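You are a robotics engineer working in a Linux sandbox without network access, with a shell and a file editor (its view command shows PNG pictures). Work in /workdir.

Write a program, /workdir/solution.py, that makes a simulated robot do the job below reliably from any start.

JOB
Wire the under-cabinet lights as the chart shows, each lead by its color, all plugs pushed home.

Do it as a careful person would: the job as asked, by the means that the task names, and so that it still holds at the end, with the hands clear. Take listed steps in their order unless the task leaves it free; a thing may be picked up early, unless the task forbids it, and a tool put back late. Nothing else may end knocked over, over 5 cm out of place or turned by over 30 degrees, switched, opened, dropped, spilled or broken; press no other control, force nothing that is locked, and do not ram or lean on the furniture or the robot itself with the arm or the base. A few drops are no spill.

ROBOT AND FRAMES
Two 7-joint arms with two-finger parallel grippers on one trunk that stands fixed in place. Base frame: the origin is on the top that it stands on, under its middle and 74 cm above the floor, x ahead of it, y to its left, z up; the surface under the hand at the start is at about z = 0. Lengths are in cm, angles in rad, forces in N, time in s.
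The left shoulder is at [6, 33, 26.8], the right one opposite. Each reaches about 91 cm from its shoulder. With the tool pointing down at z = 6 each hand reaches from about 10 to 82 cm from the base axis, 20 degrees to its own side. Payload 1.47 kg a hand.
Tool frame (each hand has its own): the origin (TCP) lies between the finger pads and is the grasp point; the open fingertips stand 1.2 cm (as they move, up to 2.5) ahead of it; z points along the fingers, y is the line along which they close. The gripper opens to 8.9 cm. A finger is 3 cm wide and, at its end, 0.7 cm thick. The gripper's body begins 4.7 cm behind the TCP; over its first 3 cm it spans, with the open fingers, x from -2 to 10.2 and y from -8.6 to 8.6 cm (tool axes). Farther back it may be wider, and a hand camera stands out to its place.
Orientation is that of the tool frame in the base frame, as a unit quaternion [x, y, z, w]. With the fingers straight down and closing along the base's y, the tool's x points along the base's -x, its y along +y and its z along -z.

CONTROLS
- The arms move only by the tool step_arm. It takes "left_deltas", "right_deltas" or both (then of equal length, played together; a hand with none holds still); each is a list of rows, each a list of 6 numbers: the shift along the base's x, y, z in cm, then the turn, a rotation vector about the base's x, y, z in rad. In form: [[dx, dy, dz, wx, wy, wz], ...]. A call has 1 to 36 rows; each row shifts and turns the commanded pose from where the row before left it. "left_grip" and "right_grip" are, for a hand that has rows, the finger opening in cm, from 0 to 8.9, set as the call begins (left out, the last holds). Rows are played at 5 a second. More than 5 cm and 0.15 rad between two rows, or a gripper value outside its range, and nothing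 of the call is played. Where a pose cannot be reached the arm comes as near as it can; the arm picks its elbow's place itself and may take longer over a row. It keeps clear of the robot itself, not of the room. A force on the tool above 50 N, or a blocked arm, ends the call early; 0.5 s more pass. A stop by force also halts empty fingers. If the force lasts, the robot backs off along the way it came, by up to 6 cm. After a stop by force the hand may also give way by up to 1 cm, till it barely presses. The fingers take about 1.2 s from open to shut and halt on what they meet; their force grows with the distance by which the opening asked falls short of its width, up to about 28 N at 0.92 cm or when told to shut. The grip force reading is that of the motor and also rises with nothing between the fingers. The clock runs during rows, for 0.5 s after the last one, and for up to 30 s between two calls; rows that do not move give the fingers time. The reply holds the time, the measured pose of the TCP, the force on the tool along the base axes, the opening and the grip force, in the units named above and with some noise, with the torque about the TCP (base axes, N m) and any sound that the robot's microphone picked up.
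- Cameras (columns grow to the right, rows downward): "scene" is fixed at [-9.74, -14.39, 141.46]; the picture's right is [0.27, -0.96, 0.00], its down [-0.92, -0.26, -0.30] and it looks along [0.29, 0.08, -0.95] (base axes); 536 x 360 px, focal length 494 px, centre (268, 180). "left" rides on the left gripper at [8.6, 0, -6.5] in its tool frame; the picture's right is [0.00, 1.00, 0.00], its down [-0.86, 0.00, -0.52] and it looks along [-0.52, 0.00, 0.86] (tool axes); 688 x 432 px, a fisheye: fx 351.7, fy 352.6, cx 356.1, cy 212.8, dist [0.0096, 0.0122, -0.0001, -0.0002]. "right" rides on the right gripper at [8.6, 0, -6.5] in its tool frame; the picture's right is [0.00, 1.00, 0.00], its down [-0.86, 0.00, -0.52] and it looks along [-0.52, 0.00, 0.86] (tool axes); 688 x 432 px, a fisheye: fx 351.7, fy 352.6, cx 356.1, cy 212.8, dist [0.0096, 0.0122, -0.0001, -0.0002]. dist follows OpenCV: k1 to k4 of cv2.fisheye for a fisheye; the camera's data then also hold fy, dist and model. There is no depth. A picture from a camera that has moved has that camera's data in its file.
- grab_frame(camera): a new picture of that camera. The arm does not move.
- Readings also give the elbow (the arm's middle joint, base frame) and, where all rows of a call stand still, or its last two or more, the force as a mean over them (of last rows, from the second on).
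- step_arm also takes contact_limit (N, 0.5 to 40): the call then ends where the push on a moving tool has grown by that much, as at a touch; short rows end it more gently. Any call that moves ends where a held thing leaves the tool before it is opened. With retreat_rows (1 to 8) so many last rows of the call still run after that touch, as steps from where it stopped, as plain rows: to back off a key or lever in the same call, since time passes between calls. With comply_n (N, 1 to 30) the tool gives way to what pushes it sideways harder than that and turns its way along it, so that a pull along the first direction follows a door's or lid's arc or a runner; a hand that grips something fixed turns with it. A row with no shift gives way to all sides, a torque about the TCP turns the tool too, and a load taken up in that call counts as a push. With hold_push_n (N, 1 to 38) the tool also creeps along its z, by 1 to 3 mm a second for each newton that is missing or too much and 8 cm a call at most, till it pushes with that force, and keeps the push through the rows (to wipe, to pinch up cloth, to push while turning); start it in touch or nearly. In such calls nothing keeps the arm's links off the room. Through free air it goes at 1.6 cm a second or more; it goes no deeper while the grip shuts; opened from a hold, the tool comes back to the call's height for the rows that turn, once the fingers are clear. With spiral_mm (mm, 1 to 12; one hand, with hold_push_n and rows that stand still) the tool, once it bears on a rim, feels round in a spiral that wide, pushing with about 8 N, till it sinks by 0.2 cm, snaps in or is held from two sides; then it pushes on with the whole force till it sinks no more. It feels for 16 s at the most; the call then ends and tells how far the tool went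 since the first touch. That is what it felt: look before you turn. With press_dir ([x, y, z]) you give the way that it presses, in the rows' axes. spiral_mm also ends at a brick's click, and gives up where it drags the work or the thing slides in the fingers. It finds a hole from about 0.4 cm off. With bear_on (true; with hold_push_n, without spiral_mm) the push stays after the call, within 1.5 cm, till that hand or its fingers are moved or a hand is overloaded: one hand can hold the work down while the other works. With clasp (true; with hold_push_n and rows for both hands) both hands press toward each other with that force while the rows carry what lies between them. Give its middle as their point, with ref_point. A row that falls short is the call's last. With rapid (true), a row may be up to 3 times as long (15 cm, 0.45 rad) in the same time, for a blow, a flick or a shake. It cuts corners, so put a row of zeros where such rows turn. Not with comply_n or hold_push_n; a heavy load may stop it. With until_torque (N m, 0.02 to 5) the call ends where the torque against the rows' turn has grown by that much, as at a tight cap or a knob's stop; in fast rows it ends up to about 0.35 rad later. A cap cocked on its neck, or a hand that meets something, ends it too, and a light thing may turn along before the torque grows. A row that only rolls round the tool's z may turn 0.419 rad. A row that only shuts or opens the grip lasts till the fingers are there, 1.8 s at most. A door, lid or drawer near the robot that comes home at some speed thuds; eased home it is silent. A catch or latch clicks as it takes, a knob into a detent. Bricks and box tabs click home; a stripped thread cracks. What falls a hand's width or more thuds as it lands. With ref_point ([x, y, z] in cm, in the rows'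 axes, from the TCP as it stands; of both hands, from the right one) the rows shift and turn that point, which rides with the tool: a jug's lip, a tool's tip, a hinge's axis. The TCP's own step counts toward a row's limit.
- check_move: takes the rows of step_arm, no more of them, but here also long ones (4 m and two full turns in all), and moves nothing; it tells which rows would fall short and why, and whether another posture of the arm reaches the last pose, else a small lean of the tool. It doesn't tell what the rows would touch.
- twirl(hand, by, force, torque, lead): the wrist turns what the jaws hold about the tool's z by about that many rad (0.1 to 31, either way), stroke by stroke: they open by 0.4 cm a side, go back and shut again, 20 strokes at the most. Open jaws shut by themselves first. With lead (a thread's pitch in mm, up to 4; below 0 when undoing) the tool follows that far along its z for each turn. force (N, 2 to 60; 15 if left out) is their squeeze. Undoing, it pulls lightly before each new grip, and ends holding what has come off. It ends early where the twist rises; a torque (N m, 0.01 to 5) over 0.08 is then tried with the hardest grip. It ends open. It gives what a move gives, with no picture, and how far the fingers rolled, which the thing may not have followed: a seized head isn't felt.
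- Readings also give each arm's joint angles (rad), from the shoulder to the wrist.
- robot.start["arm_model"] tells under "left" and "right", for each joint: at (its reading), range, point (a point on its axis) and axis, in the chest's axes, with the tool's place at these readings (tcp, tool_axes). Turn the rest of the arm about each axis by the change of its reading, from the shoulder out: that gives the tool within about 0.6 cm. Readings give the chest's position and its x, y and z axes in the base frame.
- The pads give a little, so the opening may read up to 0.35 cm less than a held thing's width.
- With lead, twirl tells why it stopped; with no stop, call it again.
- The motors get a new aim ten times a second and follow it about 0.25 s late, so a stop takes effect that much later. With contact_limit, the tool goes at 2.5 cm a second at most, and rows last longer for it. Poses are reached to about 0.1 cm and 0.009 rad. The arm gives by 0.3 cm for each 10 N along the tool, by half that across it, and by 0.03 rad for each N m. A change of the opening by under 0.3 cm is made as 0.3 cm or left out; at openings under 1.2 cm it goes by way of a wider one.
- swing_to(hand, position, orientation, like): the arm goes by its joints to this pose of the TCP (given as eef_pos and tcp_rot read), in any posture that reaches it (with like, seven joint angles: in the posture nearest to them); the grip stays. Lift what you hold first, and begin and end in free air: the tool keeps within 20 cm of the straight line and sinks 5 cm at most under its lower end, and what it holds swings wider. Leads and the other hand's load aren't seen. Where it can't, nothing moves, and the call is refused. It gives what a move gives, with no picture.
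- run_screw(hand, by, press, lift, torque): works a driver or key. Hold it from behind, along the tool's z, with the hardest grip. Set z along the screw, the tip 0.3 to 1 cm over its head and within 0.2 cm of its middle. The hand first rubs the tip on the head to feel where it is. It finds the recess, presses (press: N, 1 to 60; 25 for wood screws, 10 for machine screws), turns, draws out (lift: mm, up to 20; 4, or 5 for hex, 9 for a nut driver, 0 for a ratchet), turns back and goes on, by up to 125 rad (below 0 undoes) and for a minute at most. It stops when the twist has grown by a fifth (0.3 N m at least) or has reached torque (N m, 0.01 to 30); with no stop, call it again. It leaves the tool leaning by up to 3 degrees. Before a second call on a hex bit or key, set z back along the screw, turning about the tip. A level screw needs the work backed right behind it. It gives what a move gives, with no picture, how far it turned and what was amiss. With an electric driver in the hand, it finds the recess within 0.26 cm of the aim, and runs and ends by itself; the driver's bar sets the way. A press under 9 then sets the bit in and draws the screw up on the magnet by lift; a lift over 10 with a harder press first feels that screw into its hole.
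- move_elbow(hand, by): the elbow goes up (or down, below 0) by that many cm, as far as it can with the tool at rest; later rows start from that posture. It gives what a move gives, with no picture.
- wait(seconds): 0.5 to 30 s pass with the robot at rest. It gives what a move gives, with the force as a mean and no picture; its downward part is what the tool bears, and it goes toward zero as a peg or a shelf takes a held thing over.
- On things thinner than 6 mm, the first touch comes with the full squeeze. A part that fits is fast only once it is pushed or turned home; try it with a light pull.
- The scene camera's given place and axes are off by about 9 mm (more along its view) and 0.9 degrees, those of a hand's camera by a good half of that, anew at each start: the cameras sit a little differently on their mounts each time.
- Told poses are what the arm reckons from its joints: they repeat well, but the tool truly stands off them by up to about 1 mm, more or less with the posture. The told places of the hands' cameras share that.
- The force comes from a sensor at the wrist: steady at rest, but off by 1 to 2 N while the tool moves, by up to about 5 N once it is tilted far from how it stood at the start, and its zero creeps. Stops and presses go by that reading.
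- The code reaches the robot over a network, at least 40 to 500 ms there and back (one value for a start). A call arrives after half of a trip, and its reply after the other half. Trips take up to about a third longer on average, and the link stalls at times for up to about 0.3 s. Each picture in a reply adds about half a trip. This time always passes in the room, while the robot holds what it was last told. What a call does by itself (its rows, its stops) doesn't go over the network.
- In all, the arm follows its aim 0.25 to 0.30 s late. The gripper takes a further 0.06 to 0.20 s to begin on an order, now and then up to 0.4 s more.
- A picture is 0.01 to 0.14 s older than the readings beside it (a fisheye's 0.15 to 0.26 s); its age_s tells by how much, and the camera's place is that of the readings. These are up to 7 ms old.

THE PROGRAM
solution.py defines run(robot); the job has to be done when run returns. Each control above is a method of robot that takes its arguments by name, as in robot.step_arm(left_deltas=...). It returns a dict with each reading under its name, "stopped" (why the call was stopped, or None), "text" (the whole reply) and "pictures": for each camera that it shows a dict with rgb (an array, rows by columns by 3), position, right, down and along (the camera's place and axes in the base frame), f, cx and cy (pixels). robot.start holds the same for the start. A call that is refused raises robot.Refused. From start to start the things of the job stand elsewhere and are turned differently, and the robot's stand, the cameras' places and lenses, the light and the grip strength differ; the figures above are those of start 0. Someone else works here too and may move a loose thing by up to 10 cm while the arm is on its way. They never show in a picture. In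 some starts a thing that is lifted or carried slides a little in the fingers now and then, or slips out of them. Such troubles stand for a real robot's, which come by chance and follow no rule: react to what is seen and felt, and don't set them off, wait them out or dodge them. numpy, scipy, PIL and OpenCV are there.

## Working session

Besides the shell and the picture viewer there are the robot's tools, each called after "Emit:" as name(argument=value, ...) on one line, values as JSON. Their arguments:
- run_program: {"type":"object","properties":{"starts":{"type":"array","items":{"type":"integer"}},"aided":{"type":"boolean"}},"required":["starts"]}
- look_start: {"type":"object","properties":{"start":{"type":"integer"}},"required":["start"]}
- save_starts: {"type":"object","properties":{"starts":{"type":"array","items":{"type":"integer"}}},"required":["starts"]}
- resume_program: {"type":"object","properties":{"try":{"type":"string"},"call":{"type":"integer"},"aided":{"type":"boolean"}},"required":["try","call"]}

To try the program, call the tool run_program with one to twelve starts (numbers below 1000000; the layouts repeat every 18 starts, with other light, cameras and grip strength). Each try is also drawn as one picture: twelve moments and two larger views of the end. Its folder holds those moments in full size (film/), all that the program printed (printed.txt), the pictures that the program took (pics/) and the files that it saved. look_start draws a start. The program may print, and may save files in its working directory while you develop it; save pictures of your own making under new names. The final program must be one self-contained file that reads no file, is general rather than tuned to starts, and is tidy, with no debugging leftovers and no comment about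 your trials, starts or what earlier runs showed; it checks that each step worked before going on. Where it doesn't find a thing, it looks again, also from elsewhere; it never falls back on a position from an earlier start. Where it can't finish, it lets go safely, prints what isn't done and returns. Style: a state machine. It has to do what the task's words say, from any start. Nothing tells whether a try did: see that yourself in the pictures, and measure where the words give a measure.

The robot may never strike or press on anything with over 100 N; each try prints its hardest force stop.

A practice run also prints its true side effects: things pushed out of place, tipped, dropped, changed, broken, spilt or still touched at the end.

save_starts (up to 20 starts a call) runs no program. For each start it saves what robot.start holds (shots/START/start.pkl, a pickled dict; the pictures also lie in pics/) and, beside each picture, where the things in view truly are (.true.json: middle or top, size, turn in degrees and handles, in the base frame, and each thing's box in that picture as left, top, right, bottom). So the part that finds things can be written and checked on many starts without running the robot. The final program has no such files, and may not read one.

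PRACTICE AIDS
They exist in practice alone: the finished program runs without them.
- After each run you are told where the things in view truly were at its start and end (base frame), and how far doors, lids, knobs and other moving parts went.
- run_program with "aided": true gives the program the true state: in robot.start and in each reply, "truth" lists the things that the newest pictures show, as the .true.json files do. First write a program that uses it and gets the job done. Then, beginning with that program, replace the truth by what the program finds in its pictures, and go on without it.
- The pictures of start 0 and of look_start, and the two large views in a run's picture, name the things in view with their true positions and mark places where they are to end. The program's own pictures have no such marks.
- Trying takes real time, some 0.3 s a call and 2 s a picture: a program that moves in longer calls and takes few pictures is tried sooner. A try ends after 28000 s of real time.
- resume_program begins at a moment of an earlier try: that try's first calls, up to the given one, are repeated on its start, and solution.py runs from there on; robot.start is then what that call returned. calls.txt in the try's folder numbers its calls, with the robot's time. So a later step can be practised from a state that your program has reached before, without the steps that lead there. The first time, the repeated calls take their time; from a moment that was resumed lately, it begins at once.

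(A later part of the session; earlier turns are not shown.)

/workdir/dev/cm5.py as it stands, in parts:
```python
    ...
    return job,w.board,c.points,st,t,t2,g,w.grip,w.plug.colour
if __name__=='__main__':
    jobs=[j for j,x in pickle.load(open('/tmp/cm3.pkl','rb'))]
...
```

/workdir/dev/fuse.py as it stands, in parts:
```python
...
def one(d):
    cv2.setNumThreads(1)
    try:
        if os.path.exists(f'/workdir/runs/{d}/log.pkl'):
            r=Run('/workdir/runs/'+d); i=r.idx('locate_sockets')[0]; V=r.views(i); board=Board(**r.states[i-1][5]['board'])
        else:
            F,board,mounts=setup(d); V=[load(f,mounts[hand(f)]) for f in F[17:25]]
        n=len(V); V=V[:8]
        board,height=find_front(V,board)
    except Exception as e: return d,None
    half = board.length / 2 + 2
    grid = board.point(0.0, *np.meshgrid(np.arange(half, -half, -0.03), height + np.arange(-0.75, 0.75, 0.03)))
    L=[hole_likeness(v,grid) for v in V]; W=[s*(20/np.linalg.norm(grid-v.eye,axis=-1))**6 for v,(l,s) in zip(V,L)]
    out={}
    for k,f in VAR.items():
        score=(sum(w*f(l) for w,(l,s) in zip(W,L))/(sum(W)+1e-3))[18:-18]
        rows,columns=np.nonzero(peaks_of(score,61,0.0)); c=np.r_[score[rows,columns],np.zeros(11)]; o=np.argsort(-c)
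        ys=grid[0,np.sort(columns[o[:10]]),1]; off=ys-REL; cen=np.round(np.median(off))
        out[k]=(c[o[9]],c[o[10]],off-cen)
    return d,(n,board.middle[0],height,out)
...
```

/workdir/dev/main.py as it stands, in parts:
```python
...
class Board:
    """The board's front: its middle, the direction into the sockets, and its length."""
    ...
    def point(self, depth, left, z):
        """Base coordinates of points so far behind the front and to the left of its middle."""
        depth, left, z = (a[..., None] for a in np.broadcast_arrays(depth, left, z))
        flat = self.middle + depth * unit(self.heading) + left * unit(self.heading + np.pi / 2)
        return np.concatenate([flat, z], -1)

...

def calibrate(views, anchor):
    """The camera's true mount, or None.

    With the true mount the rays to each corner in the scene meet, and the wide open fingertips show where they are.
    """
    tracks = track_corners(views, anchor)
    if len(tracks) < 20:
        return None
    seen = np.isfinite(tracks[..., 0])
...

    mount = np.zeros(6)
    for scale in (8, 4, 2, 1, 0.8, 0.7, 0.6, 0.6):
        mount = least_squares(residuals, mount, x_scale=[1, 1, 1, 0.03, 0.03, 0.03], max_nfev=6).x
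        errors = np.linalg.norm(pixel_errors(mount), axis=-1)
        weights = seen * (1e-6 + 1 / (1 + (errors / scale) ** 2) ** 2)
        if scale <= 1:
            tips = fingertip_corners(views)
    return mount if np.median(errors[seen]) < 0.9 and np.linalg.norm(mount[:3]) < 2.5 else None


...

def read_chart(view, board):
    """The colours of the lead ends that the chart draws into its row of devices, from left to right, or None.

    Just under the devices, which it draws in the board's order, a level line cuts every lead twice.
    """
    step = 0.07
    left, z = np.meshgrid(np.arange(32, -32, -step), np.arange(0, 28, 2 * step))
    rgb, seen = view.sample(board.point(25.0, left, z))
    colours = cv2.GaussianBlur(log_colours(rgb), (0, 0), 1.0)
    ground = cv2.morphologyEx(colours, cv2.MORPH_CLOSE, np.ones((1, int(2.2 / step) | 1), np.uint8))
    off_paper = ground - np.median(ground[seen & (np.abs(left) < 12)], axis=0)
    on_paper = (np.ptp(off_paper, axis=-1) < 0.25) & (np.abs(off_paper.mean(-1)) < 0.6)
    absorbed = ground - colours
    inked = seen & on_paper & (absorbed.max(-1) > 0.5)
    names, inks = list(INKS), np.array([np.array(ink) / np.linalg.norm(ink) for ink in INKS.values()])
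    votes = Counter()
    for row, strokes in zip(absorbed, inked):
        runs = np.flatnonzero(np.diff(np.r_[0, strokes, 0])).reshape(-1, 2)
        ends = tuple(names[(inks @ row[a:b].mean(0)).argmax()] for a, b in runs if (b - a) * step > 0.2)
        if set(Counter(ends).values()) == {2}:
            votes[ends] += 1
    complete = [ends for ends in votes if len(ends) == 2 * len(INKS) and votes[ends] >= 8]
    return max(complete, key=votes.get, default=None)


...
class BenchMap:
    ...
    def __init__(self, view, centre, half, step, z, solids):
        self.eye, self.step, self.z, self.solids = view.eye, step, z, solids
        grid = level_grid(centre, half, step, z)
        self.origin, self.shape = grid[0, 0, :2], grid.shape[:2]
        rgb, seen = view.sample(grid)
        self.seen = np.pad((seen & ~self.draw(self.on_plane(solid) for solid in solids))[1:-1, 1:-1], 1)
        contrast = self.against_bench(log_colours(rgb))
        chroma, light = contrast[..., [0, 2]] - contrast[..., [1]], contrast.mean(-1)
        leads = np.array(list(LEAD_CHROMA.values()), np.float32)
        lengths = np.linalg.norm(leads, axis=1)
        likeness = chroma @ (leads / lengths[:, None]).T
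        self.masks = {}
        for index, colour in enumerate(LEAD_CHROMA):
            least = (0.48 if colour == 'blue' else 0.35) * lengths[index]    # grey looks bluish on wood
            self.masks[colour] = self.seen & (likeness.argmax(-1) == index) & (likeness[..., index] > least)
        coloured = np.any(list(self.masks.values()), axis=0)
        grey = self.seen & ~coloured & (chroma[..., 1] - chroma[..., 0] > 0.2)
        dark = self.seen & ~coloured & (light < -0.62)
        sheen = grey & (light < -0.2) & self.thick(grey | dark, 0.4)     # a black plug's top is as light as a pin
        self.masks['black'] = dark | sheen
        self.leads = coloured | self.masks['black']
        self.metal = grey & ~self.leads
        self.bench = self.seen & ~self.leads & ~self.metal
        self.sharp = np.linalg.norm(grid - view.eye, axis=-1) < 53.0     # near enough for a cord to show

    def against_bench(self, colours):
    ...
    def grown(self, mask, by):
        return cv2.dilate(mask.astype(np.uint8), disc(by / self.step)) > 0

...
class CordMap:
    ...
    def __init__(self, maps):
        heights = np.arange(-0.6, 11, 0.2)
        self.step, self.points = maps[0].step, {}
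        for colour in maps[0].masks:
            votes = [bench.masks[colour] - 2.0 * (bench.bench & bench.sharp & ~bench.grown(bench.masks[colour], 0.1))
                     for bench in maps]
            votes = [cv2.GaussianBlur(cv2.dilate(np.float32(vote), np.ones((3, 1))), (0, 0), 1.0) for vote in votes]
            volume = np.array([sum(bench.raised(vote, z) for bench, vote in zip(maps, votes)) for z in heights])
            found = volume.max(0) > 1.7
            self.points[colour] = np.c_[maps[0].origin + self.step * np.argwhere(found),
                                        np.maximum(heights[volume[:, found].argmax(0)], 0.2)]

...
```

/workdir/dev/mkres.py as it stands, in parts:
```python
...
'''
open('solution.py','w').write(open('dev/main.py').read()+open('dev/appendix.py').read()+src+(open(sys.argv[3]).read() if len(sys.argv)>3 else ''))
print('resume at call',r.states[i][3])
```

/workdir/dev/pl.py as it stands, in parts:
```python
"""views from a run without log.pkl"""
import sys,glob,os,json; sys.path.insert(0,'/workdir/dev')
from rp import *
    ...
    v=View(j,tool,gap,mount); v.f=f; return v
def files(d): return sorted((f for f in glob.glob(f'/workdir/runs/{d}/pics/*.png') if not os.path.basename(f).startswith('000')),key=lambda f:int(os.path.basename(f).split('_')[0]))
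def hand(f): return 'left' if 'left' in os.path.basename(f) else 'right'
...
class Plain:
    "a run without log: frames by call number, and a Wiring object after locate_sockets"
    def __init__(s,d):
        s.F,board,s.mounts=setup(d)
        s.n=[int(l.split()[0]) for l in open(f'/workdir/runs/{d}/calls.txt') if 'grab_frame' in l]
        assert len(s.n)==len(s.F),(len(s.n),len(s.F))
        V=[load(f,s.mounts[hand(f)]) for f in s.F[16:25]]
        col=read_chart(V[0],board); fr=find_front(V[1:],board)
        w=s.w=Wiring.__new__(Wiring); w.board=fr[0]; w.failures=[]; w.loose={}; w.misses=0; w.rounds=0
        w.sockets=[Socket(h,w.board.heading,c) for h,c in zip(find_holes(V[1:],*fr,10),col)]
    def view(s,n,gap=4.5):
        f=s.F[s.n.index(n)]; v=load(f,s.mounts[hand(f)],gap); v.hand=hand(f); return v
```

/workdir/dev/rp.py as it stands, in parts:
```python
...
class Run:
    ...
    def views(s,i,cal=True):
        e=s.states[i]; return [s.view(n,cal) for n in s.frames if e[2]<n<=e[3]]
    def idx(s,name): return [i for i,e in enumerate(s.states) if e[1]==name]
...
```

View /tmp/m.png

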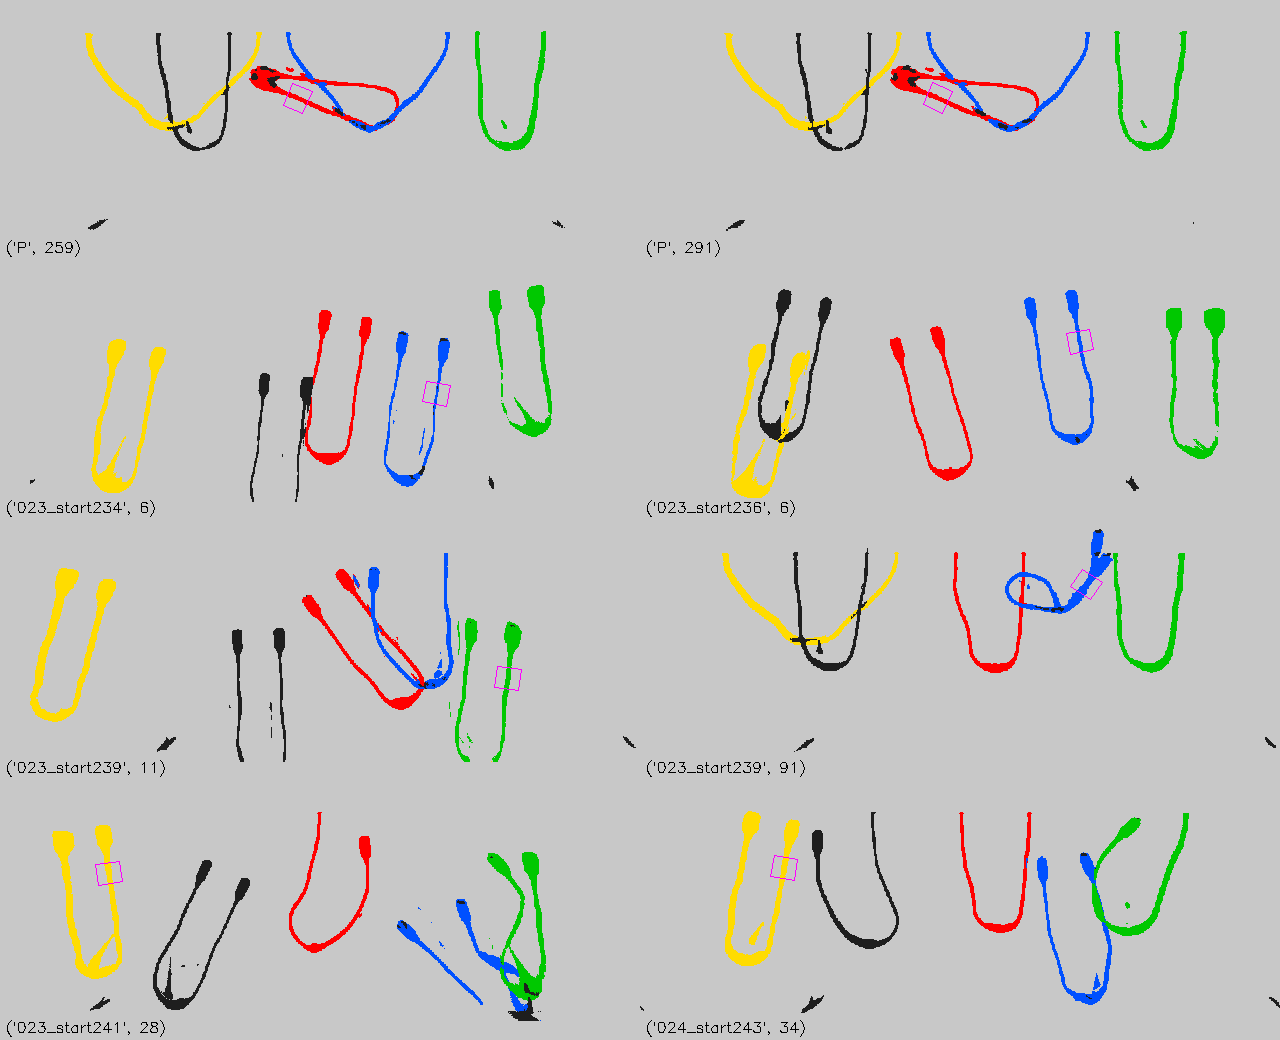

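```bash
cd /workdir; python - <<'EOF'
s=open('dev/main.py').read()
def rep(a,b):
    global s
    assert s.count(a)==1,a
    s=s.replace(a,b)
rep('''        self.sharp = np.linalg.norm(grid - view.eye, axis=-1) < 53.0     # near enough for a cord to show
''','''        self.sharp = np.linalg.norm(grid - view.eye, axis=-1) < 53.0     # near enough for every cord to show
''')
rep('''        for colour in maps[0].masks:
            votes = [bench.masks[colour] - 2.0 * (bench.bench & bench.sharp & ~bench.grown(bench.masks[colour], 0.1))
                     for bench in maps]
''','''        vetoes = [bench.bench * np.where(bench.sharp, 2.0, 0.5) for bench in maps]
        for colour in maps[0].masks:
            votes = [bench.masks[colour] - veto * ~bench.grown(bench.masks[colour], 0.1)
                     for bench, veto in zip(maps, vetoes)]
''')
open('dev/main.py','w').write(s)
EOF
awk 'length>120' dev/main.py; python dev/cm5.py | cut -c1-100 | awk 'NR==1 || /None/ || NR<5'; cat dev/faults2.py; cat dev/mkres.py
```

```text
complete 0.911 <15 0.0 stray 65.8 time 6.051927731000006 0.5662447950000029
('P', 259) red new ([29.4, 4.5], -5.5, 2.7, 2.3) old ('body', [32.5, 6.8], -2.0, 2.7, 5.7)
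('P', 291) red new ([29.5, 4.6], -5.5, 2.7, 2.3) old ('body', [32.5, 6.8], -2.0, 2.7, 5.7)
('023_start232', 21) red new ([28.0, -5.9], -5.5, 2.7, 2.4) old ('cord', [29.2, -6.5], -4.2, 2.7, 2.
('024_start244', 16) yellow new None old ('cord', [19.9, 13.0], -4.7, 2.7, 2.3)


# ======== forced cord pulls (dev only) ========
_rng = np.random.default_rng()
_left = [2]
_survey0, _choose0 = Wiring.survey, Wiring.choose
def _forced(self):
    nxt = _survey0(self)
    if nxt == self.approach and _left[0] > 0 and _rng.random() < 0.2:
        _left[0] -= 1
        if _rng.random() < 0.4:
            self.loose.pop(self.socket)
        self.only_cords = True
        return self.map_cords
    return nxt
_forced.__name__ = 'survey'
def _choose(self, pairs):
    if self.__dict__.pop('only_cords', False):
        pairs = [p for p in pairs if isinstance(p[1].map, CordMap)]
        pairs = [pairs[i] for i in _rng.permutation(len(pairs))[:2]]
    return _choose0(self, pairs)
Wiring.survey, Wiring.choose = _forced, _choose
"mkres.py run state [extra.py]: solution.py that goes on with survey after that state, with the recorder"
import sys; sys.path.insert(0,'dev')
from rp import *
r=Run(sys.argv[1]); i=int(sys.argv[2]); w=r.wiring(i)
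A=lambda a:f'np.array({np.asarray(a).tolist()})'
src=f'''
def _ready(w):
    w.rig.mounts={{'left':{A(r.mounts['left'])},'right':{A(r.mounts['right'])}}}
    w.board=Board({A(w.board.middle)},{w.board.heading},{w.board.length})
    w.sockets=[{','.join(f"Socket({A(s.pos)},{s.heading},{s.colour!r},{s.filled},{s.filled})" for s in w.sockets)}]
    return w.survey
Wiring.get_ready=_ready
'''
open('solution.py','w').write(open('dev/main.py').read()+open('dev/appendix.py').read()+src+(open(sys.argv[3]).read() if len(sys.argv)>3 else ''))
print('resume at call',r.states[i][3])
```

View /tmp/m.png

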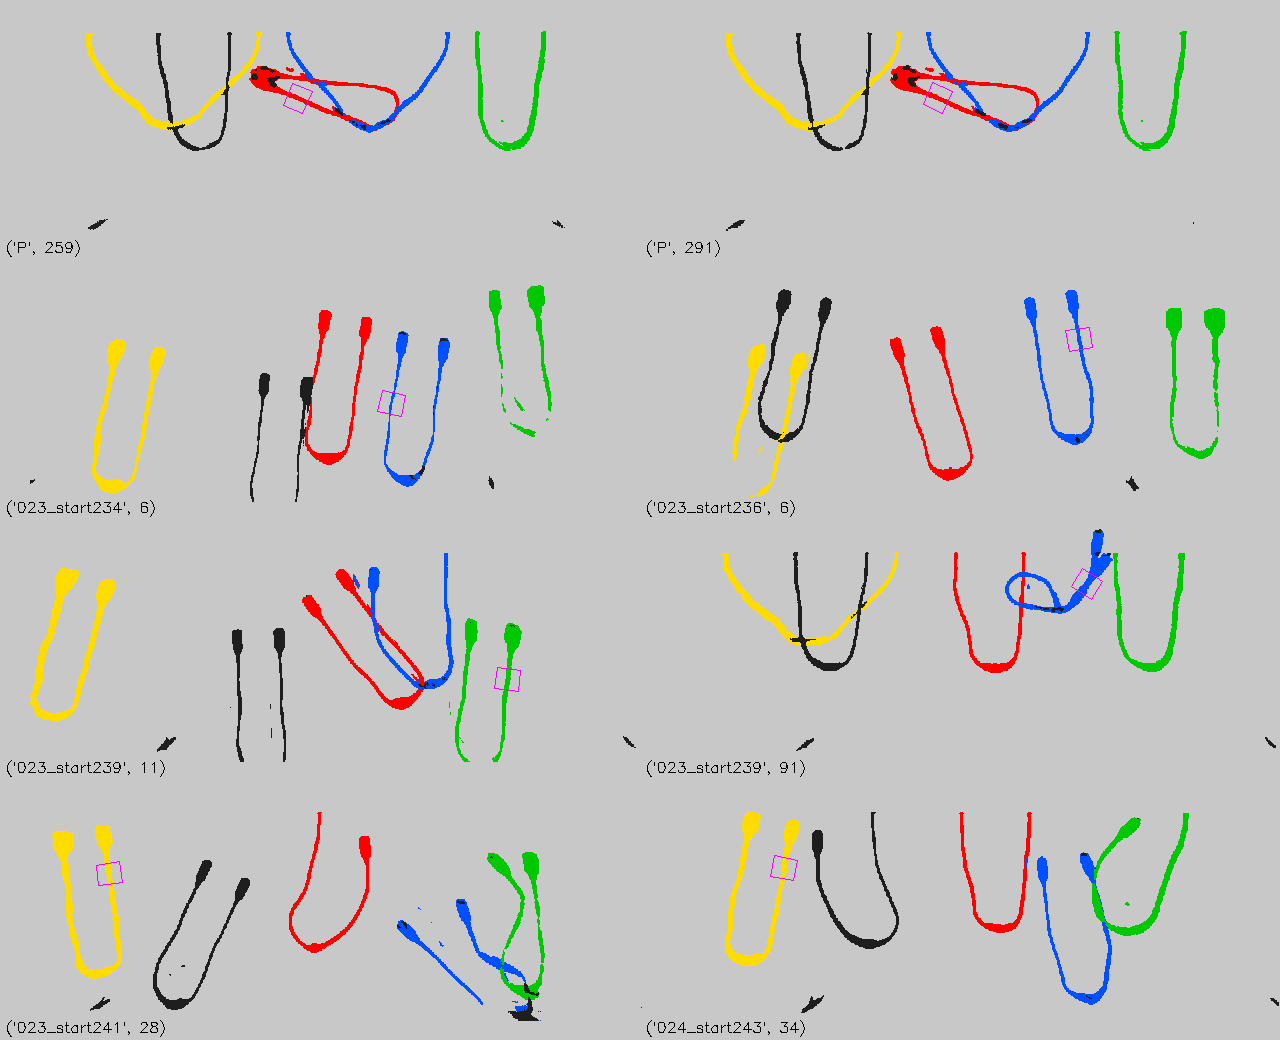

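```bash
cd /workdir; cat > dev/audit.py <<'EOF'
import sys,re; sys.path.insert(0,'/workdir/dev')
from pl import *
from multiprocessing import Pool
import inspect as I
src=I.getsource(read_chart).replace("return max(complete, key=votes.get, default=None)","return votes").replace('def read_chart','def chart_votes'); exec(src)
src=I.getsource(calibrate).replace("return mount if np.median(errors[seen]) < 0.9 and np.linalg.norm(mount[:3]) < 2.5 else None","return len(tracks),np.median(errors[seen]),np.linalg.norm(mount[:3])").replace('def calibrate','def cal_stats'); exec(src)
TRUE=('yellow','black','black','yellow','blue','red','red','blue','green','green')
def one(d):
    cv2.setNumThreads(1)
    if not os.path.exists(f'/workdir/runs/{d}/log.pkl'): return None
    r=Run('/workdir/runs/'+d)
    if not r.idx('locate_sockets'): return None
    n=[len([f for f in r.frames if r.states[i][2]<f<=r.states[i][3]]) for i in (1,2,3,4)]
    b=Board(**r.states[1][5]['board']); v=chart_votes(r.views(3)[0],b)
    wrong=max([c for k,c in v.items() if len(k)==10 and k!=TRUE],default=0)
    V=r.views(2,cal=False); cs=[cal_stats(V[:7],b.point(0.,18,3.)),cal_stats(V[7:14],b.point(0.,-18,3.))] if len(V)==14 else None
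    return d,n,v[TRUE],wrong,cs,(b.middle[0]%5,b.heading,b.length)
if __name__=='__main__':
    ds=[d for d in sorted(os.listdir('/workdir/runs')) if d[:3]>='019']
    with Pool(2) as p: R=[x for x in p.map(one,ds,1) if x]
    print(len(R),'retries',[(x[0],x[1]) for x in R if x[1]!=[2,14,1,8]])
    print('chart votes',sorted((x[2],x[3],x[0]) for x in R)[:5],'wrong',sorted((x[3],x[2],x[0]) for x in R)[-3:])
    c=np.array([k for x in R if x[4] for k in x[4]]); print('cal',np.percentile(c,[0,5,50,95,100],axis=0).T)
    print('board',np.percentile([x[5] for x in R],[0,5,50,95,100],axis=0).T)
EOF
time python dev/audit.py
```

```text
57 retries [('021_start229', [2, 14, 1, 16])]
chart votes [(31, 0, '021_start224'), (35, 0, '023_start234'), (36, 0, '019_start205'), (36, 0, '019_start36'), (36, 0, '023_start241')] wrong [(0, 40, '023_start233'), (0, 40, '023_start239'), (0, 40, '023_start240')]
cal [[32.   38.   50.   63.35 69.  ]
 [ 0.11  0.17  0.25  0.43  0.6 ]
 [ 0.12  0.22  0.66  1.32  1.77]]
board [[ 1.52  2.    2.49  3.    3.12]
 [-0.02 -0.01  0.    0.02  0.03]
 [75.87 76.53 77.67 79.27 79.57]]
real	0m57.434s
user	1m44.832s
sys	0m4.335s
```

```bash
cd /workdir; cp dev/main.py dev/main_v027.py; python dev/mkres.py 026_start307 44
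```

```text
resume at call 210
```

Emit:
resume_program(try="025_start307", call=208, aided=true)

```text
start 307: the program ran to its end; ended at 951 s after 164 calls; force stops 0; side effects: none; picture: runs/027_start307/film.png
truly, at the start (base frame, cm): yellow lead middle [26.1, 24.9, 0.3]; yellow plug middle [36.2, 30.9, 0.6], turned -74.0 degrees; yellow plug middle [37.9, 25.2, 0.6], turned -74.0 degrees; black lead middle [18.4, 15.4, 0.3]; black plug middle [30.1, 17.0, 0.6], turned -97.0 degrees; black plug middle [29.3, 11.1, 0.6], turned -97.0 degrees; red lead middle [23.6, -2.7, 0.4]; red plug middle [32.0, 5.3, 0.6], turned -64.0 degrees; red plug middle [35.3, 0.2, 0.7], turned -62.0 degrees; blue lead middle [25.6, -3.9, 0.4]; blue plug middle [37.3, -5.0, 0.6], turned -109.0 degrees; blue plug middle [35.3, -10.6, 0.6], turned -110.0 degrees; green lead middle [20.7, -14.9, 0.3]; green plug middle [31.6, -18.9, 0.6], turned -119.0 degrees; green plug middle [28.5, -23.9, 0.6], turned -127.0 degrees; wiring chart middle [71.6, 3.7, 13.3], turned -90.0 degrees
truly, at the end (base frame, cm): yellow lead middle [31.5, 22.4, 1.9]; yellow plug middle [41.1, 34.5, 3.2], turned -90.0 degrees; yellow plug middle [41.1, 10.1, 3.2], turned -91.0 degrees; black lead middle [30.0, 19.1, 1.4]; black plug middle [41.1, 24.5, 3.2], turned -91.0 degrees; black plug middle [41.1, 14.3, 3.2], turned -90.0 degrees; red lead middle [31.6, -5.4, 1.8]; red plug middle [41.1, -8.0, 3.3], turned -90.0 degrees; red plug middle [41.1, 1.7, 3.2], turned -90.0 degrees; blue lead middle [31.3, -5.6, 1.4]; blue plug middle [41.1, 5.9, 3.2], turned -90.0 degrees; blue plug middle [41.1, -16.9, 3.2], turned -90.0 degrees; green lead middle [29.9, -25.6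, 1.6]; green plug middle [41.1, -21.1, 3.2], turned -90.0 degrees; green plug middle [41.1, -30.5, 3.2], turned -90.0 degrees; bumper holder middle [17.0, 87.2, 0.8], turned 0.0 degrees
All 10 plugs are home.
 S SMgLD SagcP SagcP S IRRRRRRRRR I.
```

```bash
cd /workdir; cat dev/main.py dev/appendix.py dev/faults2.py > solution.py
```

```text
(no output)
```

Emit:
run_program(starts=[310,325,343,318,336,329,323,319,321,326,327,317], aided=true)

```text
start 310: the program ran to its end; ended at 1182 s after 450 calls; force stops 0; side effects: none; picture: runs/028_start310/film.png
truly, at the start (base frame, cm): yellow lead middle [23.0, 38.3, 0.3]; yellow plug middle [34.7, 36.4, 0.6], turned -114.0 degrees; yellow plug middle [32.2, 30.9, 0.6], turned -114.0 degrees; black lead middle [25.5, 15.2, 0.3]; black plug middle [37.0, 17.4, 0.6], turned -94.0 degrees; black plug middle [36.6, 11.5, 0.6], turned -94.0 degrees; red lead middle [21.5, -5.6, 0.3]; red plug middle [31.8, 0.2, 0.6], turned -75.0 degrees; red plug middle [33.3, -5.7, 0.6], turned -75.0 degrees; blue lead middle [25.3, -13.0, 0.4]; blue plug middle [36.7, -15.9, 0.6], turned -118.0 degrees; blue plug middle [33.9, -21.2, 0.6], turned -119.0 degrees; green lead middle [17.8, -23.6, 0.3]; green plug middle [29.3, -26.1, 0.6], turned -117.0 degrees; green plug middle [26.5, -31.4, 0.6], turned -117.0 degrees; wiring chart middle [70.9, 2.0, 13.3], turned -90.0 degrees
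truly, at the end (base frame, cm): yellow lead middle [31.5, 22.1, 1.9]; yellow plug middle [41.1, 34.4, 3.2], turned -89.0 degrees; yellow plug middle [41.1, 10.1, 3.2], turned -90.0 degrees; black lead middle [30.0, 19.4, 1.4]; black plug middle [41.1, 24.5, 3.2], turned -90.0 degrees; black plug middle [41.1, 14.3, 3.2], turned -90.0 degrees; red lead middle [31.4, -0.7, 1.7]; red plug middle [41.1, 1.7, 3.2], turned -89.0 degrees; red plug middle [41.1, -8.0, 3.2], turned -90.0 degrees; blue lead middle [31.3, -5.6, 2.2]; blue plug middle [41.1, 5.8, 3.2], turned -89.0 degrees; blue plug middle [41.1, -16.9, 3.2], turned -91.0 degrees; green lead middle [29.9, -25.4, 1.7]; green plug middle [41.1, -21.1, 3.2], turned -90.0 degrees; green plug middle [41.1, -30.5, 3.3], turned -90.0 degrees; bumper holder middle [17.0, 87.2, 0.8], turned 0.0 degrees
All 10 plugs are home.
..... SagcP SagcP SagcP SagcP SagcP SagcP SagcP SagcP SagcD SagcD SagcD SagcP SMgLD SagLD SagcP S IRRRRRRRRR I.

start 325: the program ran to its end; ended at 926 s after 408 calls; force stops 0; side effects: none; picture: runs/028_start325/film.png
truly, at the start (base frame, cm): yellow lead middle [26.1, 24.9, 0.3]; yellow plug middle [36.2, 30.9, 0.6], turned -74.0 degrees; yellow plug middle [37.9, 25.2, 0.6], turned -74.0 degrees; black lead middle [18.4, 15.4, 0.3]; black plug middle [30.1, 17.0, 0.6], turned -97.0 degrees; black plug middle [29.3, 11.1, 0.6], turned -97.0 degrees; red lead middle [23.6, -2.7, 0.4]; red plug middle [32.0, 5.3, 0.6], turned -64.0 degrees; red plug middle [35.3, 0.2, 0.7], turned -62.0 degrees; blue lead middle [25.6, -3.9, 0.4]; blue plug middle [37.3, -5.0, 0.6], turned -109.0 degrees; blue plug middle [35.3, -10.6, 0.6], turned -110.0 degrees; green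 lead middle [20.7, -14.9, 0.3]; green plug middle [31.6, -18.9, 0.6], turned -119.0 degrees; green plug middle [28.5, -23.9, 0.6], turned -127.0 degrees; wiring chart middle [71.6, 3.7, 13.3], turned -90.0 degrees
truly, at the end (base frame, cm): yellow lead middle [31.5, 22.3, 2.0]; yellow plug middle [41.1, 34.5, 3.2], turned -89.0 degrees; yellow plug middle [41.1, 10.1, 3.2], turned -90.0 degrees; black lead middle [30.0, 19.4, 1.5]; black plug middle [41.1, 24.5, 3.2], turned -90.0 degrees; black plug middle [41.1, 14.3, 3.2], turned -90.0 degrees; red lead middle [30.1, -3.1, 2.1]; red plug middle [41.1, 1.7, 3.3], turned -90.0 degrees; red plug middle [41.1, -8.0, 3.2], turned -90.0 degrees; blue lead middle [31.3, -5.5, 1.5]; blue plug middle [41.1, 5.9, 3.2], turned -90.0 degrees; blue plug middle [41.1, -16.9, 3.2], turned -91.0 degrees; green lead middle [29.9, -25.5, 1.6]; green plug middle [41.1, -21.1, 3.2], turned -91.0 degrees; green plug middle [41.1, -30.5, 3.2], turned -91.0 degrees; bumper holder middle [17.0, 87.2, 0.8], turned 0.0 degrees
All 10 plugs are home.
..... SagcP SagcP SagcP SagcP SagcP SagcP SagcP SagcP S SMgLD SMgLD SagcP SagcP S IRRRRRRRRR I.

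start 343: the program ran to its end; ended at 1069 s after 396 calls; force stops 0; side effects: none; picture: runs/028_start343/film.png
truly, at the start (base frame, cm): yellow lead middle [26.1, 24.9, 0.3]; yellow plug middle [36.2, 30.9, 0.6], turned -74.0 degrees; yellow plug middle [37.9, 25.2, 0.6], turned -74.0 degrees; black lead middle [18.4, 15.4, 0.3]; black plug middle [30.1, 17.0, 0.6], turned -97.0 degrees; black plug middle [29.3, 11.1, 0.6], turned -97.0 degrees; red lead middle [23.6, -2.7, 0.4]; red plug middle [32.0, 5.3, 0.6], turned -64.0 degrees; red plug middle [35.3, 0.2, 0.7], turned -62.0 degrees; blue lead middle [25.6, -3.9, 0.4]; blue plug middle [37.3, -5.0, 0.6], turned -109.0 degrees; blue plug middle [35.3, -10.6, 0.6], turned -110.0 degrees; green lead middle [20.7, -14.9, 0.3]; green plug middle [31.6, -18.9, 0.6], turned -119.0 degrees; green plug middle [28.5, -23.9, 0.6], turned -127.0 degrees; wiring chart middle [71.6, 3.7, 13.3], turned -90.0 degrees
truly, at the end (base frame, cm): yellow lead middle [31.5, 22.3, 1.9]; yellow plug middle [41.1, 34.5, 3.2], turned -90.0 degrees; yellow plug middle [41.1, 10.1, 3.2], turned -90.0 degrees; black lead middle [30.0, 19.0, 1.4]; black plug middle [41.1, 24.5, 3.2], turned -90.0 degrees; black plug middle [41.1, 14.3, 3.2], turned -90.0 degrees; red lead middle [29.9, -3.5, 1.5]; red plug middle [41.1, 1.7, 3.2], turned -90.0 degrees; red plug middle [41.1, -8.0, 3.2], turned -90.0 degrees; blue lead middle [31.1, -5.5, 2.0]; blue plug middle [41.1, 5.9, 3.2], turned -90.0 degrees; blue plug middle [41.1, -16.9, 3.3], turned -91.0 degrees; green lead middle [29.9, -25.6, 1.5]; green plug middle [41.1, -21.1, 3.2], turned -90.0 degrees; green plug middle [41.1, -30.5, 3.2],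 turned -90.0 degrees; bumper holder middle [17.0, 87.2, 0.8], turned 0.0 degrees
All 10 plugs are home.
..... SagcP SagcP SMgLD SMgLD SagcP SagcP SagcP SagcP SagcP SagcP SagcP SagcP S IRRRRRRRRR I.

start 318: the program ran to its end; ended at 984 s after 412 calls; force stops 0; side effects: none; picture: runs/028_start318/film.png
truly, at the start (base frame, cm): yellow lead middle [23.8, 35.8, 0.3]; yellow plug middle [35.0, 32.4, 0.6], turned -122.0 degrees; yellow plug middle [31.9, 27.3, 0.6], turned -122.0 degrees; black lead middle [20.2, 7.3, 0.6]; black plug middle [28.4, 16.0, 0.6], turned -57.0 degrees; black plug middle [31.4, 10.6, 0.7], turned -59.0 degrees; red lead middle [26.3, 5.9, 0.4]; red plug middle [37.8, 3.6, 0.6], turned -115.0 degrees; red plug middle [35.3, -1.8, 0.6], turned -116.0 degrees; blue lead middle [18.7, -6.7, 0.3]; blue plug middle [30.5, -6.0, 0.6], turned -101.0 degrees; blue plug middle [29.3, -11.9, 0.6], turned -101.0 degrees; green lead middle [25.7, -25.0, 0.3]; green plug middle [37.2, -22.7, 0.6], turned -94.0 degrees; green plug middle [36.9, -28.7, 0.6], turned -94.0 degrees; wiring chart middle [70.9, 2.0, 13.3], turned -90.0 degrees
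truly, at the end (base frame, cm): yellow lead middle [31.6, 22.5, 1.5]; yellow plug middle [41.1, 34.5, 3.2], turned -90.0 degrees; yellow plug middle [41.1, 10.1, 3.2], turned -91.0 degrees; black lead middle [33.5, 14.0, 2.0]; black plug middle [41.1, 24.5, 3.2], turned -90.0 degrees; black plug middle [41.1, 14.3, 3.2], turned -91.0 degrees; red lead middle [30.8, 0.1, 1.5]; red plug middle [41.1, 1.7, 3.2], turned -90.0 degrees; red plug middle [41.1, -8.0, 3.2], turned -90.0 degrees; blue lead middle [31.2, -5.5, 1.7]; blue plug middle [41.1, 5.9, 3.3], turned -90.0 degrees; blue plug middle [41.1, -16.9, 3.2], turned -91.0 degrees; green lead middle [29.9, -25.9, 1.6]; green plug middle [41.1, -21.1, 3.2], turned -90.0 degrees; green plug middle [41.1, -30.5, 3.2], turned -90.0 degrees; bumper holder middle [17.0, 87.2, 0.8], turned 0.0 degrees
All 10 plugs are home.
..... SMgLD SagcP SagcP SagcP SagcP SagcP SagcP SagcP SMgLD SagcP SagcP SagcP S IRRRRRRRRR IR I.

start 336: the program ran to its end; ended at 967 s after 397 calls; force stops 0; side effects: none; picture: runs/028_start336/film.png
truly, at the start (base frame, cm): yellow lead middle [23.8, 35.8, 0.3]; yellow plug middle [35.0, 32.4, 0.6], turned -122.0 degrees; yellow plug middle [31.9, 27.3, 0.6], turned -122.0 degrees; black lead middle [20.2, 7.3, 0.6]; black plug middle [28.4, 15.9, 0.6], turned -57.0 degrees; black plug middle [31.4, 10.6, 0.7], turned -59.0 degrees; red lead middle [26.3, 5.9, 0.4]; red plug middle [37.8, 3.6, 0.6], turned -115.0 degrees; red plug middle [35.3, -1.8, 0.6], turned -116.0 degrees; blue lead middle [18.7, -6.7, 0.3]; blue plug middle [30.5, -6.0, 0.6], turned -101.0 degrees; blue plug middle [29.3, -11.9, 0.6], turned -101.0 degrees; green lead middle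 [25.7, -25.0, 0.3]; green plug middle [37.2, -22.7, 0.6], turned -94.0 degrees; green plug middle [36.9, -28.7, 0.6], turned -94.0 degrees; wiring chart middle [70.9, 2.0, 13.3], turned -90.0 degrees
truly, at the end (base frame, cm): yellow lead middle [31.5, 22.3, 1.7]; yellow plug middle [41.1, 34.5, 3.2], turned -90.0 degrees; yellow plug middle [41.1, 10.1, 3.2], turned -90.0 degrees; black lead middle [30.9, 16.2, 1.4]; black plug middle [41.1, 24.5, 3.2], turned -90.0 degrees; black plug middle [41.1, 14.3, 3.2], turned -90.0 degrees; red lead middle [32.7, 2.3, 1.7]; red plug middle [41.1, 1.7, 3.2], turned -90.0 degrees; red plug middle [41.1, -8.0, 3.2], turned -90.0 degrees; blue lead middle [31.3, -5.5, 1.7]; blue plug middle [41.1, 5.9, 3.3], turned -90.0 degrees; blue plug middle [41.1, -16.9, 3.2], turned -90.0 degrees; green lead middle [29.9, -25.8, 1.6]; green plug middle [41.1, -21.1, 3.2], turned -89.0 degrees; green plug middle [41.1, -30.5, 3.2], turned -90.0 degrees; bumper holder middle [17.0, 87.2, 0.8], turned 0.0 degrees
All 10 plugs are home.
..... SagcP SagcP SagcP SagcP SagcP SagcP SagcP SMgLD SMgLD SagcP SagcP SagcP S IRRRRRRRRR I.

start 329: the program ran to its end; ended at 1002 s after 414 calls; force stops 0; side effects: none; picture: runs/028_start329/film.png
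truly, at the start (base frame, cm): yellow lead middle [23.4, 47.4, 0.3]; yellow plug middle [35.2, 47.4, 0.6], turned -105.0 degrees; yellow plug middle [33.6, 41.6, 0.6], turned -105.0 degrees; black lead middle [15.1, 19.5, 0.3]; black plug middle [26.3, 22.9, 0.6], turned -88.0 degrees; black plug middle [26.5, 16.9, 0.6], turned -88.0 degrees; red lead middle [23.8, 3.4, 0.4]; red plug middle [31.3, 12.3, 0.6], turned -55.0 degrees; red plug middle [35.0, 7.5, 0.6], turned -54.0 degrees; blue lead middle [22.9, 1.0, 0.5]; blue plug middle [35.1, 3.3, 0.7], turned -91.0 degrees; blue plug middle [33.4, -2.8, 0.6], turned -91.0 degrees; green lead middle [16.1, -12.1, 0.3]; green plug middle [27.8, -10.4, 0.6], turned -97.0 degrees; green plug middle [27.1, -16.4, 0.6], turned -97.0 degrees; wiring chart middle [70.9, 12.0, 13.3], turned -90.0 degrees
truly, at the end (base frame, cm): yellow lead middle [31.5, 32.3, 2.0]; yellow plug middle [41.1, 44.5, 3.2], turned -90.0 degrees; yellow plug middle [41.1, 20.1, 3.2], turned -90.0 degrees; black lead middle [30.0, 29.3, 1.5]; black plug middle [41.1, 34.5, 3.2], turned -90.0 degrees; black plug middle [41.1, 24.3, 3.2], turned -90.0 degrees; red lead middle [30.2, 7.2, 1.6]; red plug middle [41.1, 11.7, 3.2], turned -89.0 degrees; red plug middle [41.1, 2.0, 3.2], turned -89.0 degrees; blue lead middle [31.2, 4.4, 1.7]; blue plug middle [41.1, 15.9, 3.2], turned -89.0 degrees; blue plug middle [41.1, -6.9, 3.2], turned -90.0 degrees; green lead middle [30.0, -15.4, 1.6]; green plug middle [41.1, -11.1, 3.2], turned -90.0 degrees; green plug middle [41.1, -20.5, 3.2], turned -90.0 degrees
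All 10 plugs are home.
..... SagcP SagcP SMgLD SagcP SagcP SagcP SagcP SagcP SagcP SMgLD SagcP S SagcP S IRRRRRRRRR IR I.

start 323: the program ran to its end; ended at 958 s after 429 calls; force stops 0; side effects: none; picture: runs/028_start323/film.png
truly, at the start (base frame, cm): yellow lead middle [26.1, 33.5, 0.3]; yellow plug middle [37.6, 36.3, 0.6], turned -91.0 degrees; yellow plug middle [37.5, 30.3, 0.6], turned -91.0 degrees; black lead middle [25.6, 13.0, 0.3]; black plug middle [36.8, 16.6, 0.6], turned -87.0 degrees; black plug middle [37.1, 10.6, 0.6], turned -87.0 degrees; red lead middle [25.3, 0.5, 0.5]; red plug middle [35.3, 6.7, 0.6], turned -73.0 degrees; red plug middle [37.0, 1.3, 0.7], turned -73.0 degrees; blue lead middle [25.9, -1.9, 0.4]; blue plug middle [37.1, -5.0, 0.6], turned -117.0 degrees; blue plug middle [34.4, -10.3, 0.6], turned -122.0 degrees; green lead middle [26.9, -35.9, 0.3]; green plug middle [37.6, -31.1, 0.6], turned -81.0 degrees; green plug middle [38.6, -37.0, 0.6], turned -81.0 degrees; electrical box middle [73.0, 49.0, 3.5], turned -80.0 degrees
truly, at the end (base frame, cm): yellow lead middle [31.5, 22.2, 2.0]; yellow plug middle [41.1, 34.4, 3.2], turned -89.0 degrees; yellow plug middle [41.1, 10.1, 3.2], turned -89.0 degrees; black lead middle [30.0, 19.4, 1.5]; black plug middle [41.1, 24.5, 3.2], turned -89.0 degrees; black plug middle [41.1, 14.3, 3.2], turned -89.0 degrees; red lead middle [31.7, -3.4, 2.3]; red plug middle [41.1, -8.0, 3.3], turned 90.0 degrees; red plug middle [41.1, 1.7, 3.3], turned 91.0 degrees; blue lead middle [31.3, -5.5, 1.6]; blue plug middle [41.1, 5.9, 3.3], turned -89.0 degrees; blue plug middle [41.1, -16.9, 3.2], turned -90.0 degrees; green lead middle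 [29.9, -25.7, 1.6]; green plug middle [41.1, -21.1, 3.2], turned -90.0 degrees; green plug middle [41.1, -30.5, 3.2], turned -90.0 degrees; bumper holder middle [17.0, 87.2, 0.8], turned 0.0 degrees
All 10 plugs are home.
..... SagcP SagcP SagcP SagcP SMgLD SagcP SagcP SagcP SMgLD SagcP SagcP S SMgLD SagcP S IRRRRRRRRR I.

start 319: the program ran to its end; ended at 1021 s after 417 calls; force stops 0; side effects: none; picture: runs/028_start319/film.png
truly, at the start (base frame, cm): yellow lead middle [22.6, 18.2, 0.3]; yellow plug middle [32.2, 24.9, 0.6], turned -70.0 degrees; yellow plug middle [34.3, 19.3, 0.6], turned -70.0 degrees; black lead middle [25.9, 6.6, 0.3]; black plug middle [36.8, 11.1, 0.6], turned -83.0 degrees; black plug middle [37.6, 5.1, 0.6], turned -83.0 degrees; red lead middle [23.6, -8.5, 0.4]; red plug middle [32.3, -0.1, 0.6], turned -60.0 degrees; red plug middle [34.5, -5.0, 0.6], turned -59.0 degrees; blue lead middle [24.4, -18.5, 0.5]; blue plug middle [36.0, -18.9, 0.6], turned -105.0 degrees; blue plug middle [34.6, -24.7, 0.6], turned -106.0 degrees; green lead middle [23.7, -37.4, 0.3]; green plug middle [34.2, -32.0, 0.6], turned -78.0 degrees; green plug middle [35.5, -37.9, 0.6], turned -78.0 degrees; wiring chart middle [70.9, -3.0, 13.3], turned -90.0 degrees
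truly, at the end (base frame, cm): yellow lead middle [31.5, 17.3, 1.7]; yellow plug middle [41.1, 29.5, 3.2], turned -90.0 degrees; yellow plug middle [41.1, 5.1, 3.2], turned -90.0 degrees; black lead middle [30.0, 14.3, 1.5]; black plug middle [41.1, 19.5, 3.2], turned -90.0 degrees; black plug middle [41.1, 9.3, 3.2], turned -90.0 degrees; red lead middle [31.6, -5.5, 1.7]; red plug middle [41.1, -3.3, 3.2], turned -90.0 degrees; red plug middle [41.1, -13.0, 3.2], turned -90.0 degrees; blue lead middle [31.3, -10.5, 2.1]; blue plug middle [41.1, 0.9, 3.2], turned -90.0 degrees; blue plug middle [41.1, -21.9, 3.2], turned -90.0 degrees; green lead middle [29.9, -30.6, 1.6]; green plug middle [41.1, -26.1, 3.2], turned -90.0 degrees; green plug middle [41.1, -35.5, 3.2], turned -90.0 degrees; bumper holder middle [17.0, 82.2, 0.8], turned 0.0 degrees
All 10 plugs are home.
..... SagcP SagcP SagcP SagcP SMgLD SagcP SMgLD SagcP SagcP SagcP SagcP SagLD SagcP S IRRRRRRRRR I.

start 321: the program ran to its end; ended at 1161 s after 465 calls; force stops 0; side effects: none; picture: runs/028_start321/film.png
truly, at the start (base frame, cm): yellow lead middle [22.0, 16.5, 0.3]; yellow plug middle [29.9, 25.2, 0.6], turned -55.0 degrees; yellow plug middle [33.3, 20.3, 0.6], turned -56.0 degrees; black lead middle [19.2, 7.7, 0.4]; black plug middle [28.5, 14.8, 0.6], turned -66.0 degrees; black plug middle [30.9, 9.4, 0.6], turned -69.0 degrees; red lead middle [26.2, -8.9, 0.3]; red plug middle [36.9, -3.8, 0.6], turned -79.0 degrees; red plug middle [38.0, -9.7, 0.6], turned -79.0 degrees; blue lead middle [26.3, -27.5, 0.4]; blue plug middle [35.0, -19.2, 0.6], turned -59.0 degrees; blue plug middle [37.5, -24.7, 0.6], turned -61.0 degrees; green lead middle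 [22.6, -33.2, 0.3]; green plug middle [33.9, -35.4, 0.6], turned -115.0 degrees; green plug middle [32.3, -40.1, 0.6], turned -113.0 degrees; wiring chart middle [71.4, -1.8, 13.3], turned -90.0 degrees
truly, at the end (base frame, cm): yellow lead middle [31.5, 17.4, 1.7]; yellow plug middle [41.1, 29.5, 3.2], turned -90.0 degrees; yellow plug middle [41.1, 5.1, 3.2], turned -90.0 degrees; black lead middle [30.4, 15.9, 1.5]; black plug middle [41.1, 19.5, 3.2], turned -90.0 degrees; black plug middle [41.1, 9.3, 3.2], turned -90.0 degrees; red lead middle [29.9, -8.1, 1.5]; red plug middle [41.1, -3.3, 3.2], turned -90.0 degrees; red plug middle [41.1, -13.0, 3.2], turned -90.0 degrees; blue lead middle [31.2, -10.4, 2.0]; blue plug middle [41.1, 0.9, 3.2], turned -90.0 degrees; blue plug middle [41.1, -21.9, 3.3], turned -90.0 degrees; green lead middle [29.9, -31.1, 1.5]; green plug middle [41.1, -26.1, 3.2], turned -90.0 degrees; green plug middle [41.1, -35.5, 3.2], turned -90.0 degrees; bumper holder middle [17.0, 82.2, 0.8], turned 0.0 degrees
All 10 plugs are home.
..... SagcP SagcP SagcP SagcP SagcP SagcP SagcP SagcD SMgLD SMgLD SagcP SaMagLD SagcP SagcD SagcP S IRRRRRRRRR I.

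start 326: the program ran to its end; ended at 934 s after 400 calls; force stops 0; side effects: none; picture: runs/028_start326/film.png
truly, at the start (base frame, cm): yellow lead middle [18.3, 20.0, 0.4]; yellow plug middle [30.0, 20.4, 0.6], turned -102.0 degrees; yellow plug middle [28.8, 14.6, 0.6], turned -102.0 degrees; black lead middle [26.1, 16.0, 0.3]; black plug middle [37.8, 16.6, 0.6], turned -102.0 degrees; black plug middle [36.6, 10.8, 0.6], turned -102.0 degrees; red lead middle [20.8, -5.4, 0.3]; red plug middle [31.0, 0.5, 0.6], turned -74.0 degrees; red plug middle [32.6, -5.3, 0.6], turned -74.0 degrees; blue lead middle [26.0, -23.5, 0.3]; blue plug middle [36.7, -18.5, 0.6], turned -80.0 degrees; blue plug middle [37.7, -24.4, 0.6], turned -80.0 degrees; green lead middle [23.8, -41.9, 0.3]; green plug middle [35.2, -38.9, 0.6], turned -90.0 degrees; green plug middle [35.1, -44.9, 0.6], turned -90.0 degrees; wiring chart middle [71.6, -10.4, 13.3], turned -89.0 degrees
truly, at the end (base frame, cm): yellow lead middle [34.4, 10.2, 2.5]; yellow plug middle [41.1, 0.1, 3.3], turned -90.0 degrees; yellow plug middle [41.1, 24.5, 3.2], turned -89.0 degrees; black lead middle [30.1, 8.7, 1.3]; black plug middle [41.1, 14.5, 3.2], turned -90.0 degrees; black plug middle [41.1, 4.3, 3.2], turned -90.0 degrees; red lead middle [29.9, -13.3, 1.6]; red plug middle [41.1, -8.3, 3.2], turned -90.0 degrees; red plug middle [41.1, -18.0, 3.2], turned -90.0 degrees; blue lead middle [31.3, -15.5, 1.6]; blue plug middle [41.1, -4.1, 3.2], turned -90.0 degrees; blue plug middle [41.1, -26.9, 3.2], turned -90.0 degrees; green lead middle [29.9, -35.6, 1.6]; green plug middle [41.1, -31.1, 3.2], turned -90.0 degrees; green plug middle [41.1, -40.5,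 3.2], turned -90.0 degrees; bumper holder middle [17.0, 77.2, 0.8], turned 0.0 degrees
All 10 plugs are home.
..... SagcP SagcP SagcP SMgLD SagcP SagcP SMgLD SagcP SagcP SagcP SagcP SagcP S IRRRRRRRRR I.

start 327: the program ran to its end; ended at 990 s after 419 calls; force stops 0; side effects: none; picture: runs/028_start327/film.png
truly, at the start (base frame, cm): yellow lead middle [24.3, 28.2, 0.3]; yellow plug middle [34.1, 34.9, 0.6], turned -70.0 degrees; yellow plug middle [36.1, 29.2, 0.6], turned -70.0 degrees; black lead middle [15.6, 9.7, 0.3]; black plug middle [26.5, 15.6, 0.6], turned -70.0 degrees; black plug middle [26.6, 10.0, 0.6], turned -70.0 degrees; red lead middle [20.5, 2.6, 0.4]; red plug middle [32.5, 2.9, 0.6], turned -97.0 degrees; red plug middle [30.7, -2.7, 0.6], turned -105.0 degrees; blue lead middle [24.5, -8.0, 0.3]; blue plug middle [36.2, -8.5, 0.6], turned -108.0 degrees; blue plug middle [34.4, -14.3, 0.6], turned -108.0 degrees; green lead middle [25.9, -25.4, 0.3]; green plug middle [36.9, -21.4, 0.6], turned -85.0 degrees; green plug middle [37.5, -27.4, 0.6], turned -85.0 degrees; wiring chart middle [70.9, 2.0, 13.3], turned -90.0 degrees
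truly, at the end (base frame, cm): yellow lead middle [31.6, 22.1, 1.4]; yellow plug middle [41.1, 34.5, 3.2], turned -90.0 degrees; yellow plug middle [41.1, 10.1, 3.2], turned -90.0 degrees; black lead middle [32.9, 14.0, 1.8]; black plug middle [41.1, 24.5, 3.2], turned -90.0 degrees; black plug middle [41.1, 14.3, 3.2], turned -90.0 degrees; red lead middle [30.9, 0.2, 1.5]; red plug middle [41.1, 1.7, 3.2], turned -90.0 degrees; red plug middle [41.1, -8.0, 3.2], turned -90.0 degrees; blue lead middle [31.2, -5.5, 1.6]; blue plug middle [41.1, 5.9, 3.2], turned -90.0 degrees; blue plug middle [41.1, -16.9, 3.2], turned -90.0 degrees; green lead middle [29.9, -25.6, 1.6]; green plug middle [41.1, -21.1, 3.2], turned -90.0 degrees; green plug middle [41.1, -30.5, 3.2], turned -90.0 degrees; bumper holder middle [17.0, 87.2, 0.8], turned 0.0 degrees
All 10 plugs are home.
..... SagcP SMgLD SagcP SMgLD SagcP SagcP SagcP SagcP SagcP SagcP SagcP SagcP S IRRRRRRRRRR IR I.

start 317: the program ran to its end; ended at 1214 s after 549 calls; force stops 0; side effects: none; picture: runs/028_start317/film.png
truly, at the start (base frame, cm): yellow lead middle [23.7, 31.9, 0.3]; yellow plug middle [35.3, 29.7, 0.6], turned -115.0 degrees; yellow plug middle [32.7, 24.3, 0.6], turned -115.0 degrees; black lead middle [24.4, 17.9, 0.3]; black plug middle [36.1, 18.7, 0.6], turned -101.0 degrees; black plug middle [35.0, 12.8, 0.6], turned -101.0 degrees; red lead middle [22.0, -2.9, 0.3]; red plug middle [29.4, 6.3, 0.6], turned -53.0 degrees; red plug middle [32.9, 1.5, 0.6], turned -53.0 degrees; blue lead middle [20.2, -13.4, 0.3]; blue plug middle [33.4, -13.3, 0.6], turned -96.0 degrees; blue plug middle [29.1, -16.8, 0.6], turned -84.0 degrees; green lead middle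 [22.5, -23.2, 0.3]; green plug middle [33.2, -26.8, 0.6], turned -123.0 degrees; green plug middle [30.8, -32.2, 0.6], turned -127.0 degrees; wiring chart middle [70.9, 2.0, 13.3], turned -90.0 degrees
truly, at the end (base frame, cm): yellow lead middle [31.5, 22.3, 1.6]; yellow plug middle [41.1, 34.5, 3.2], turned -90.0 degrees; yellow plug middle [41.1, 10.1, 3.2], turned -91.0 degrees; black lead middle [30.0, 20.1, 1.4]; black plug middle [41.1, 24.5, 3.2], turned -90.0 degrees; black plug middle [41.1, 14.3, 3.2], turned -90.0 degrees; red lead middle [41.2, -3.4, 6.8]; red plug middle [41.1, 1.7, 3.2], turned -90.0 degrees; red plug middle [41.1, -8.0, 3.2], turned 90.0 degrees; blue lead middle [35.7, -7.5, 3.2]; blue plug middle [41.1, 5.9, 3.2], turned -90.0 degrees; blue plug middle [41.1, -16.9, 3.2], turned -90.0 degrees; green lead middle [29.9, -25.6, 1.5]; green plug middle [41.1, -21.1, 3.2], turned -89.0 degrees; green plug middle [41.1, -30.5, 3.2], turned -90.0 degrees; bumper holder middle [17.0, 87.2, 0.8], turned 0.0 degrees
All 10 plugs are home.
..... SMgLD SagcP SMgLD SagcP SagcP SagcP SagcP SagcP SagcP SagcP SagcP Sag SagcP S IRRRRRRRRRR I Sag SagcP S IRRRRRRRRR I.
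```

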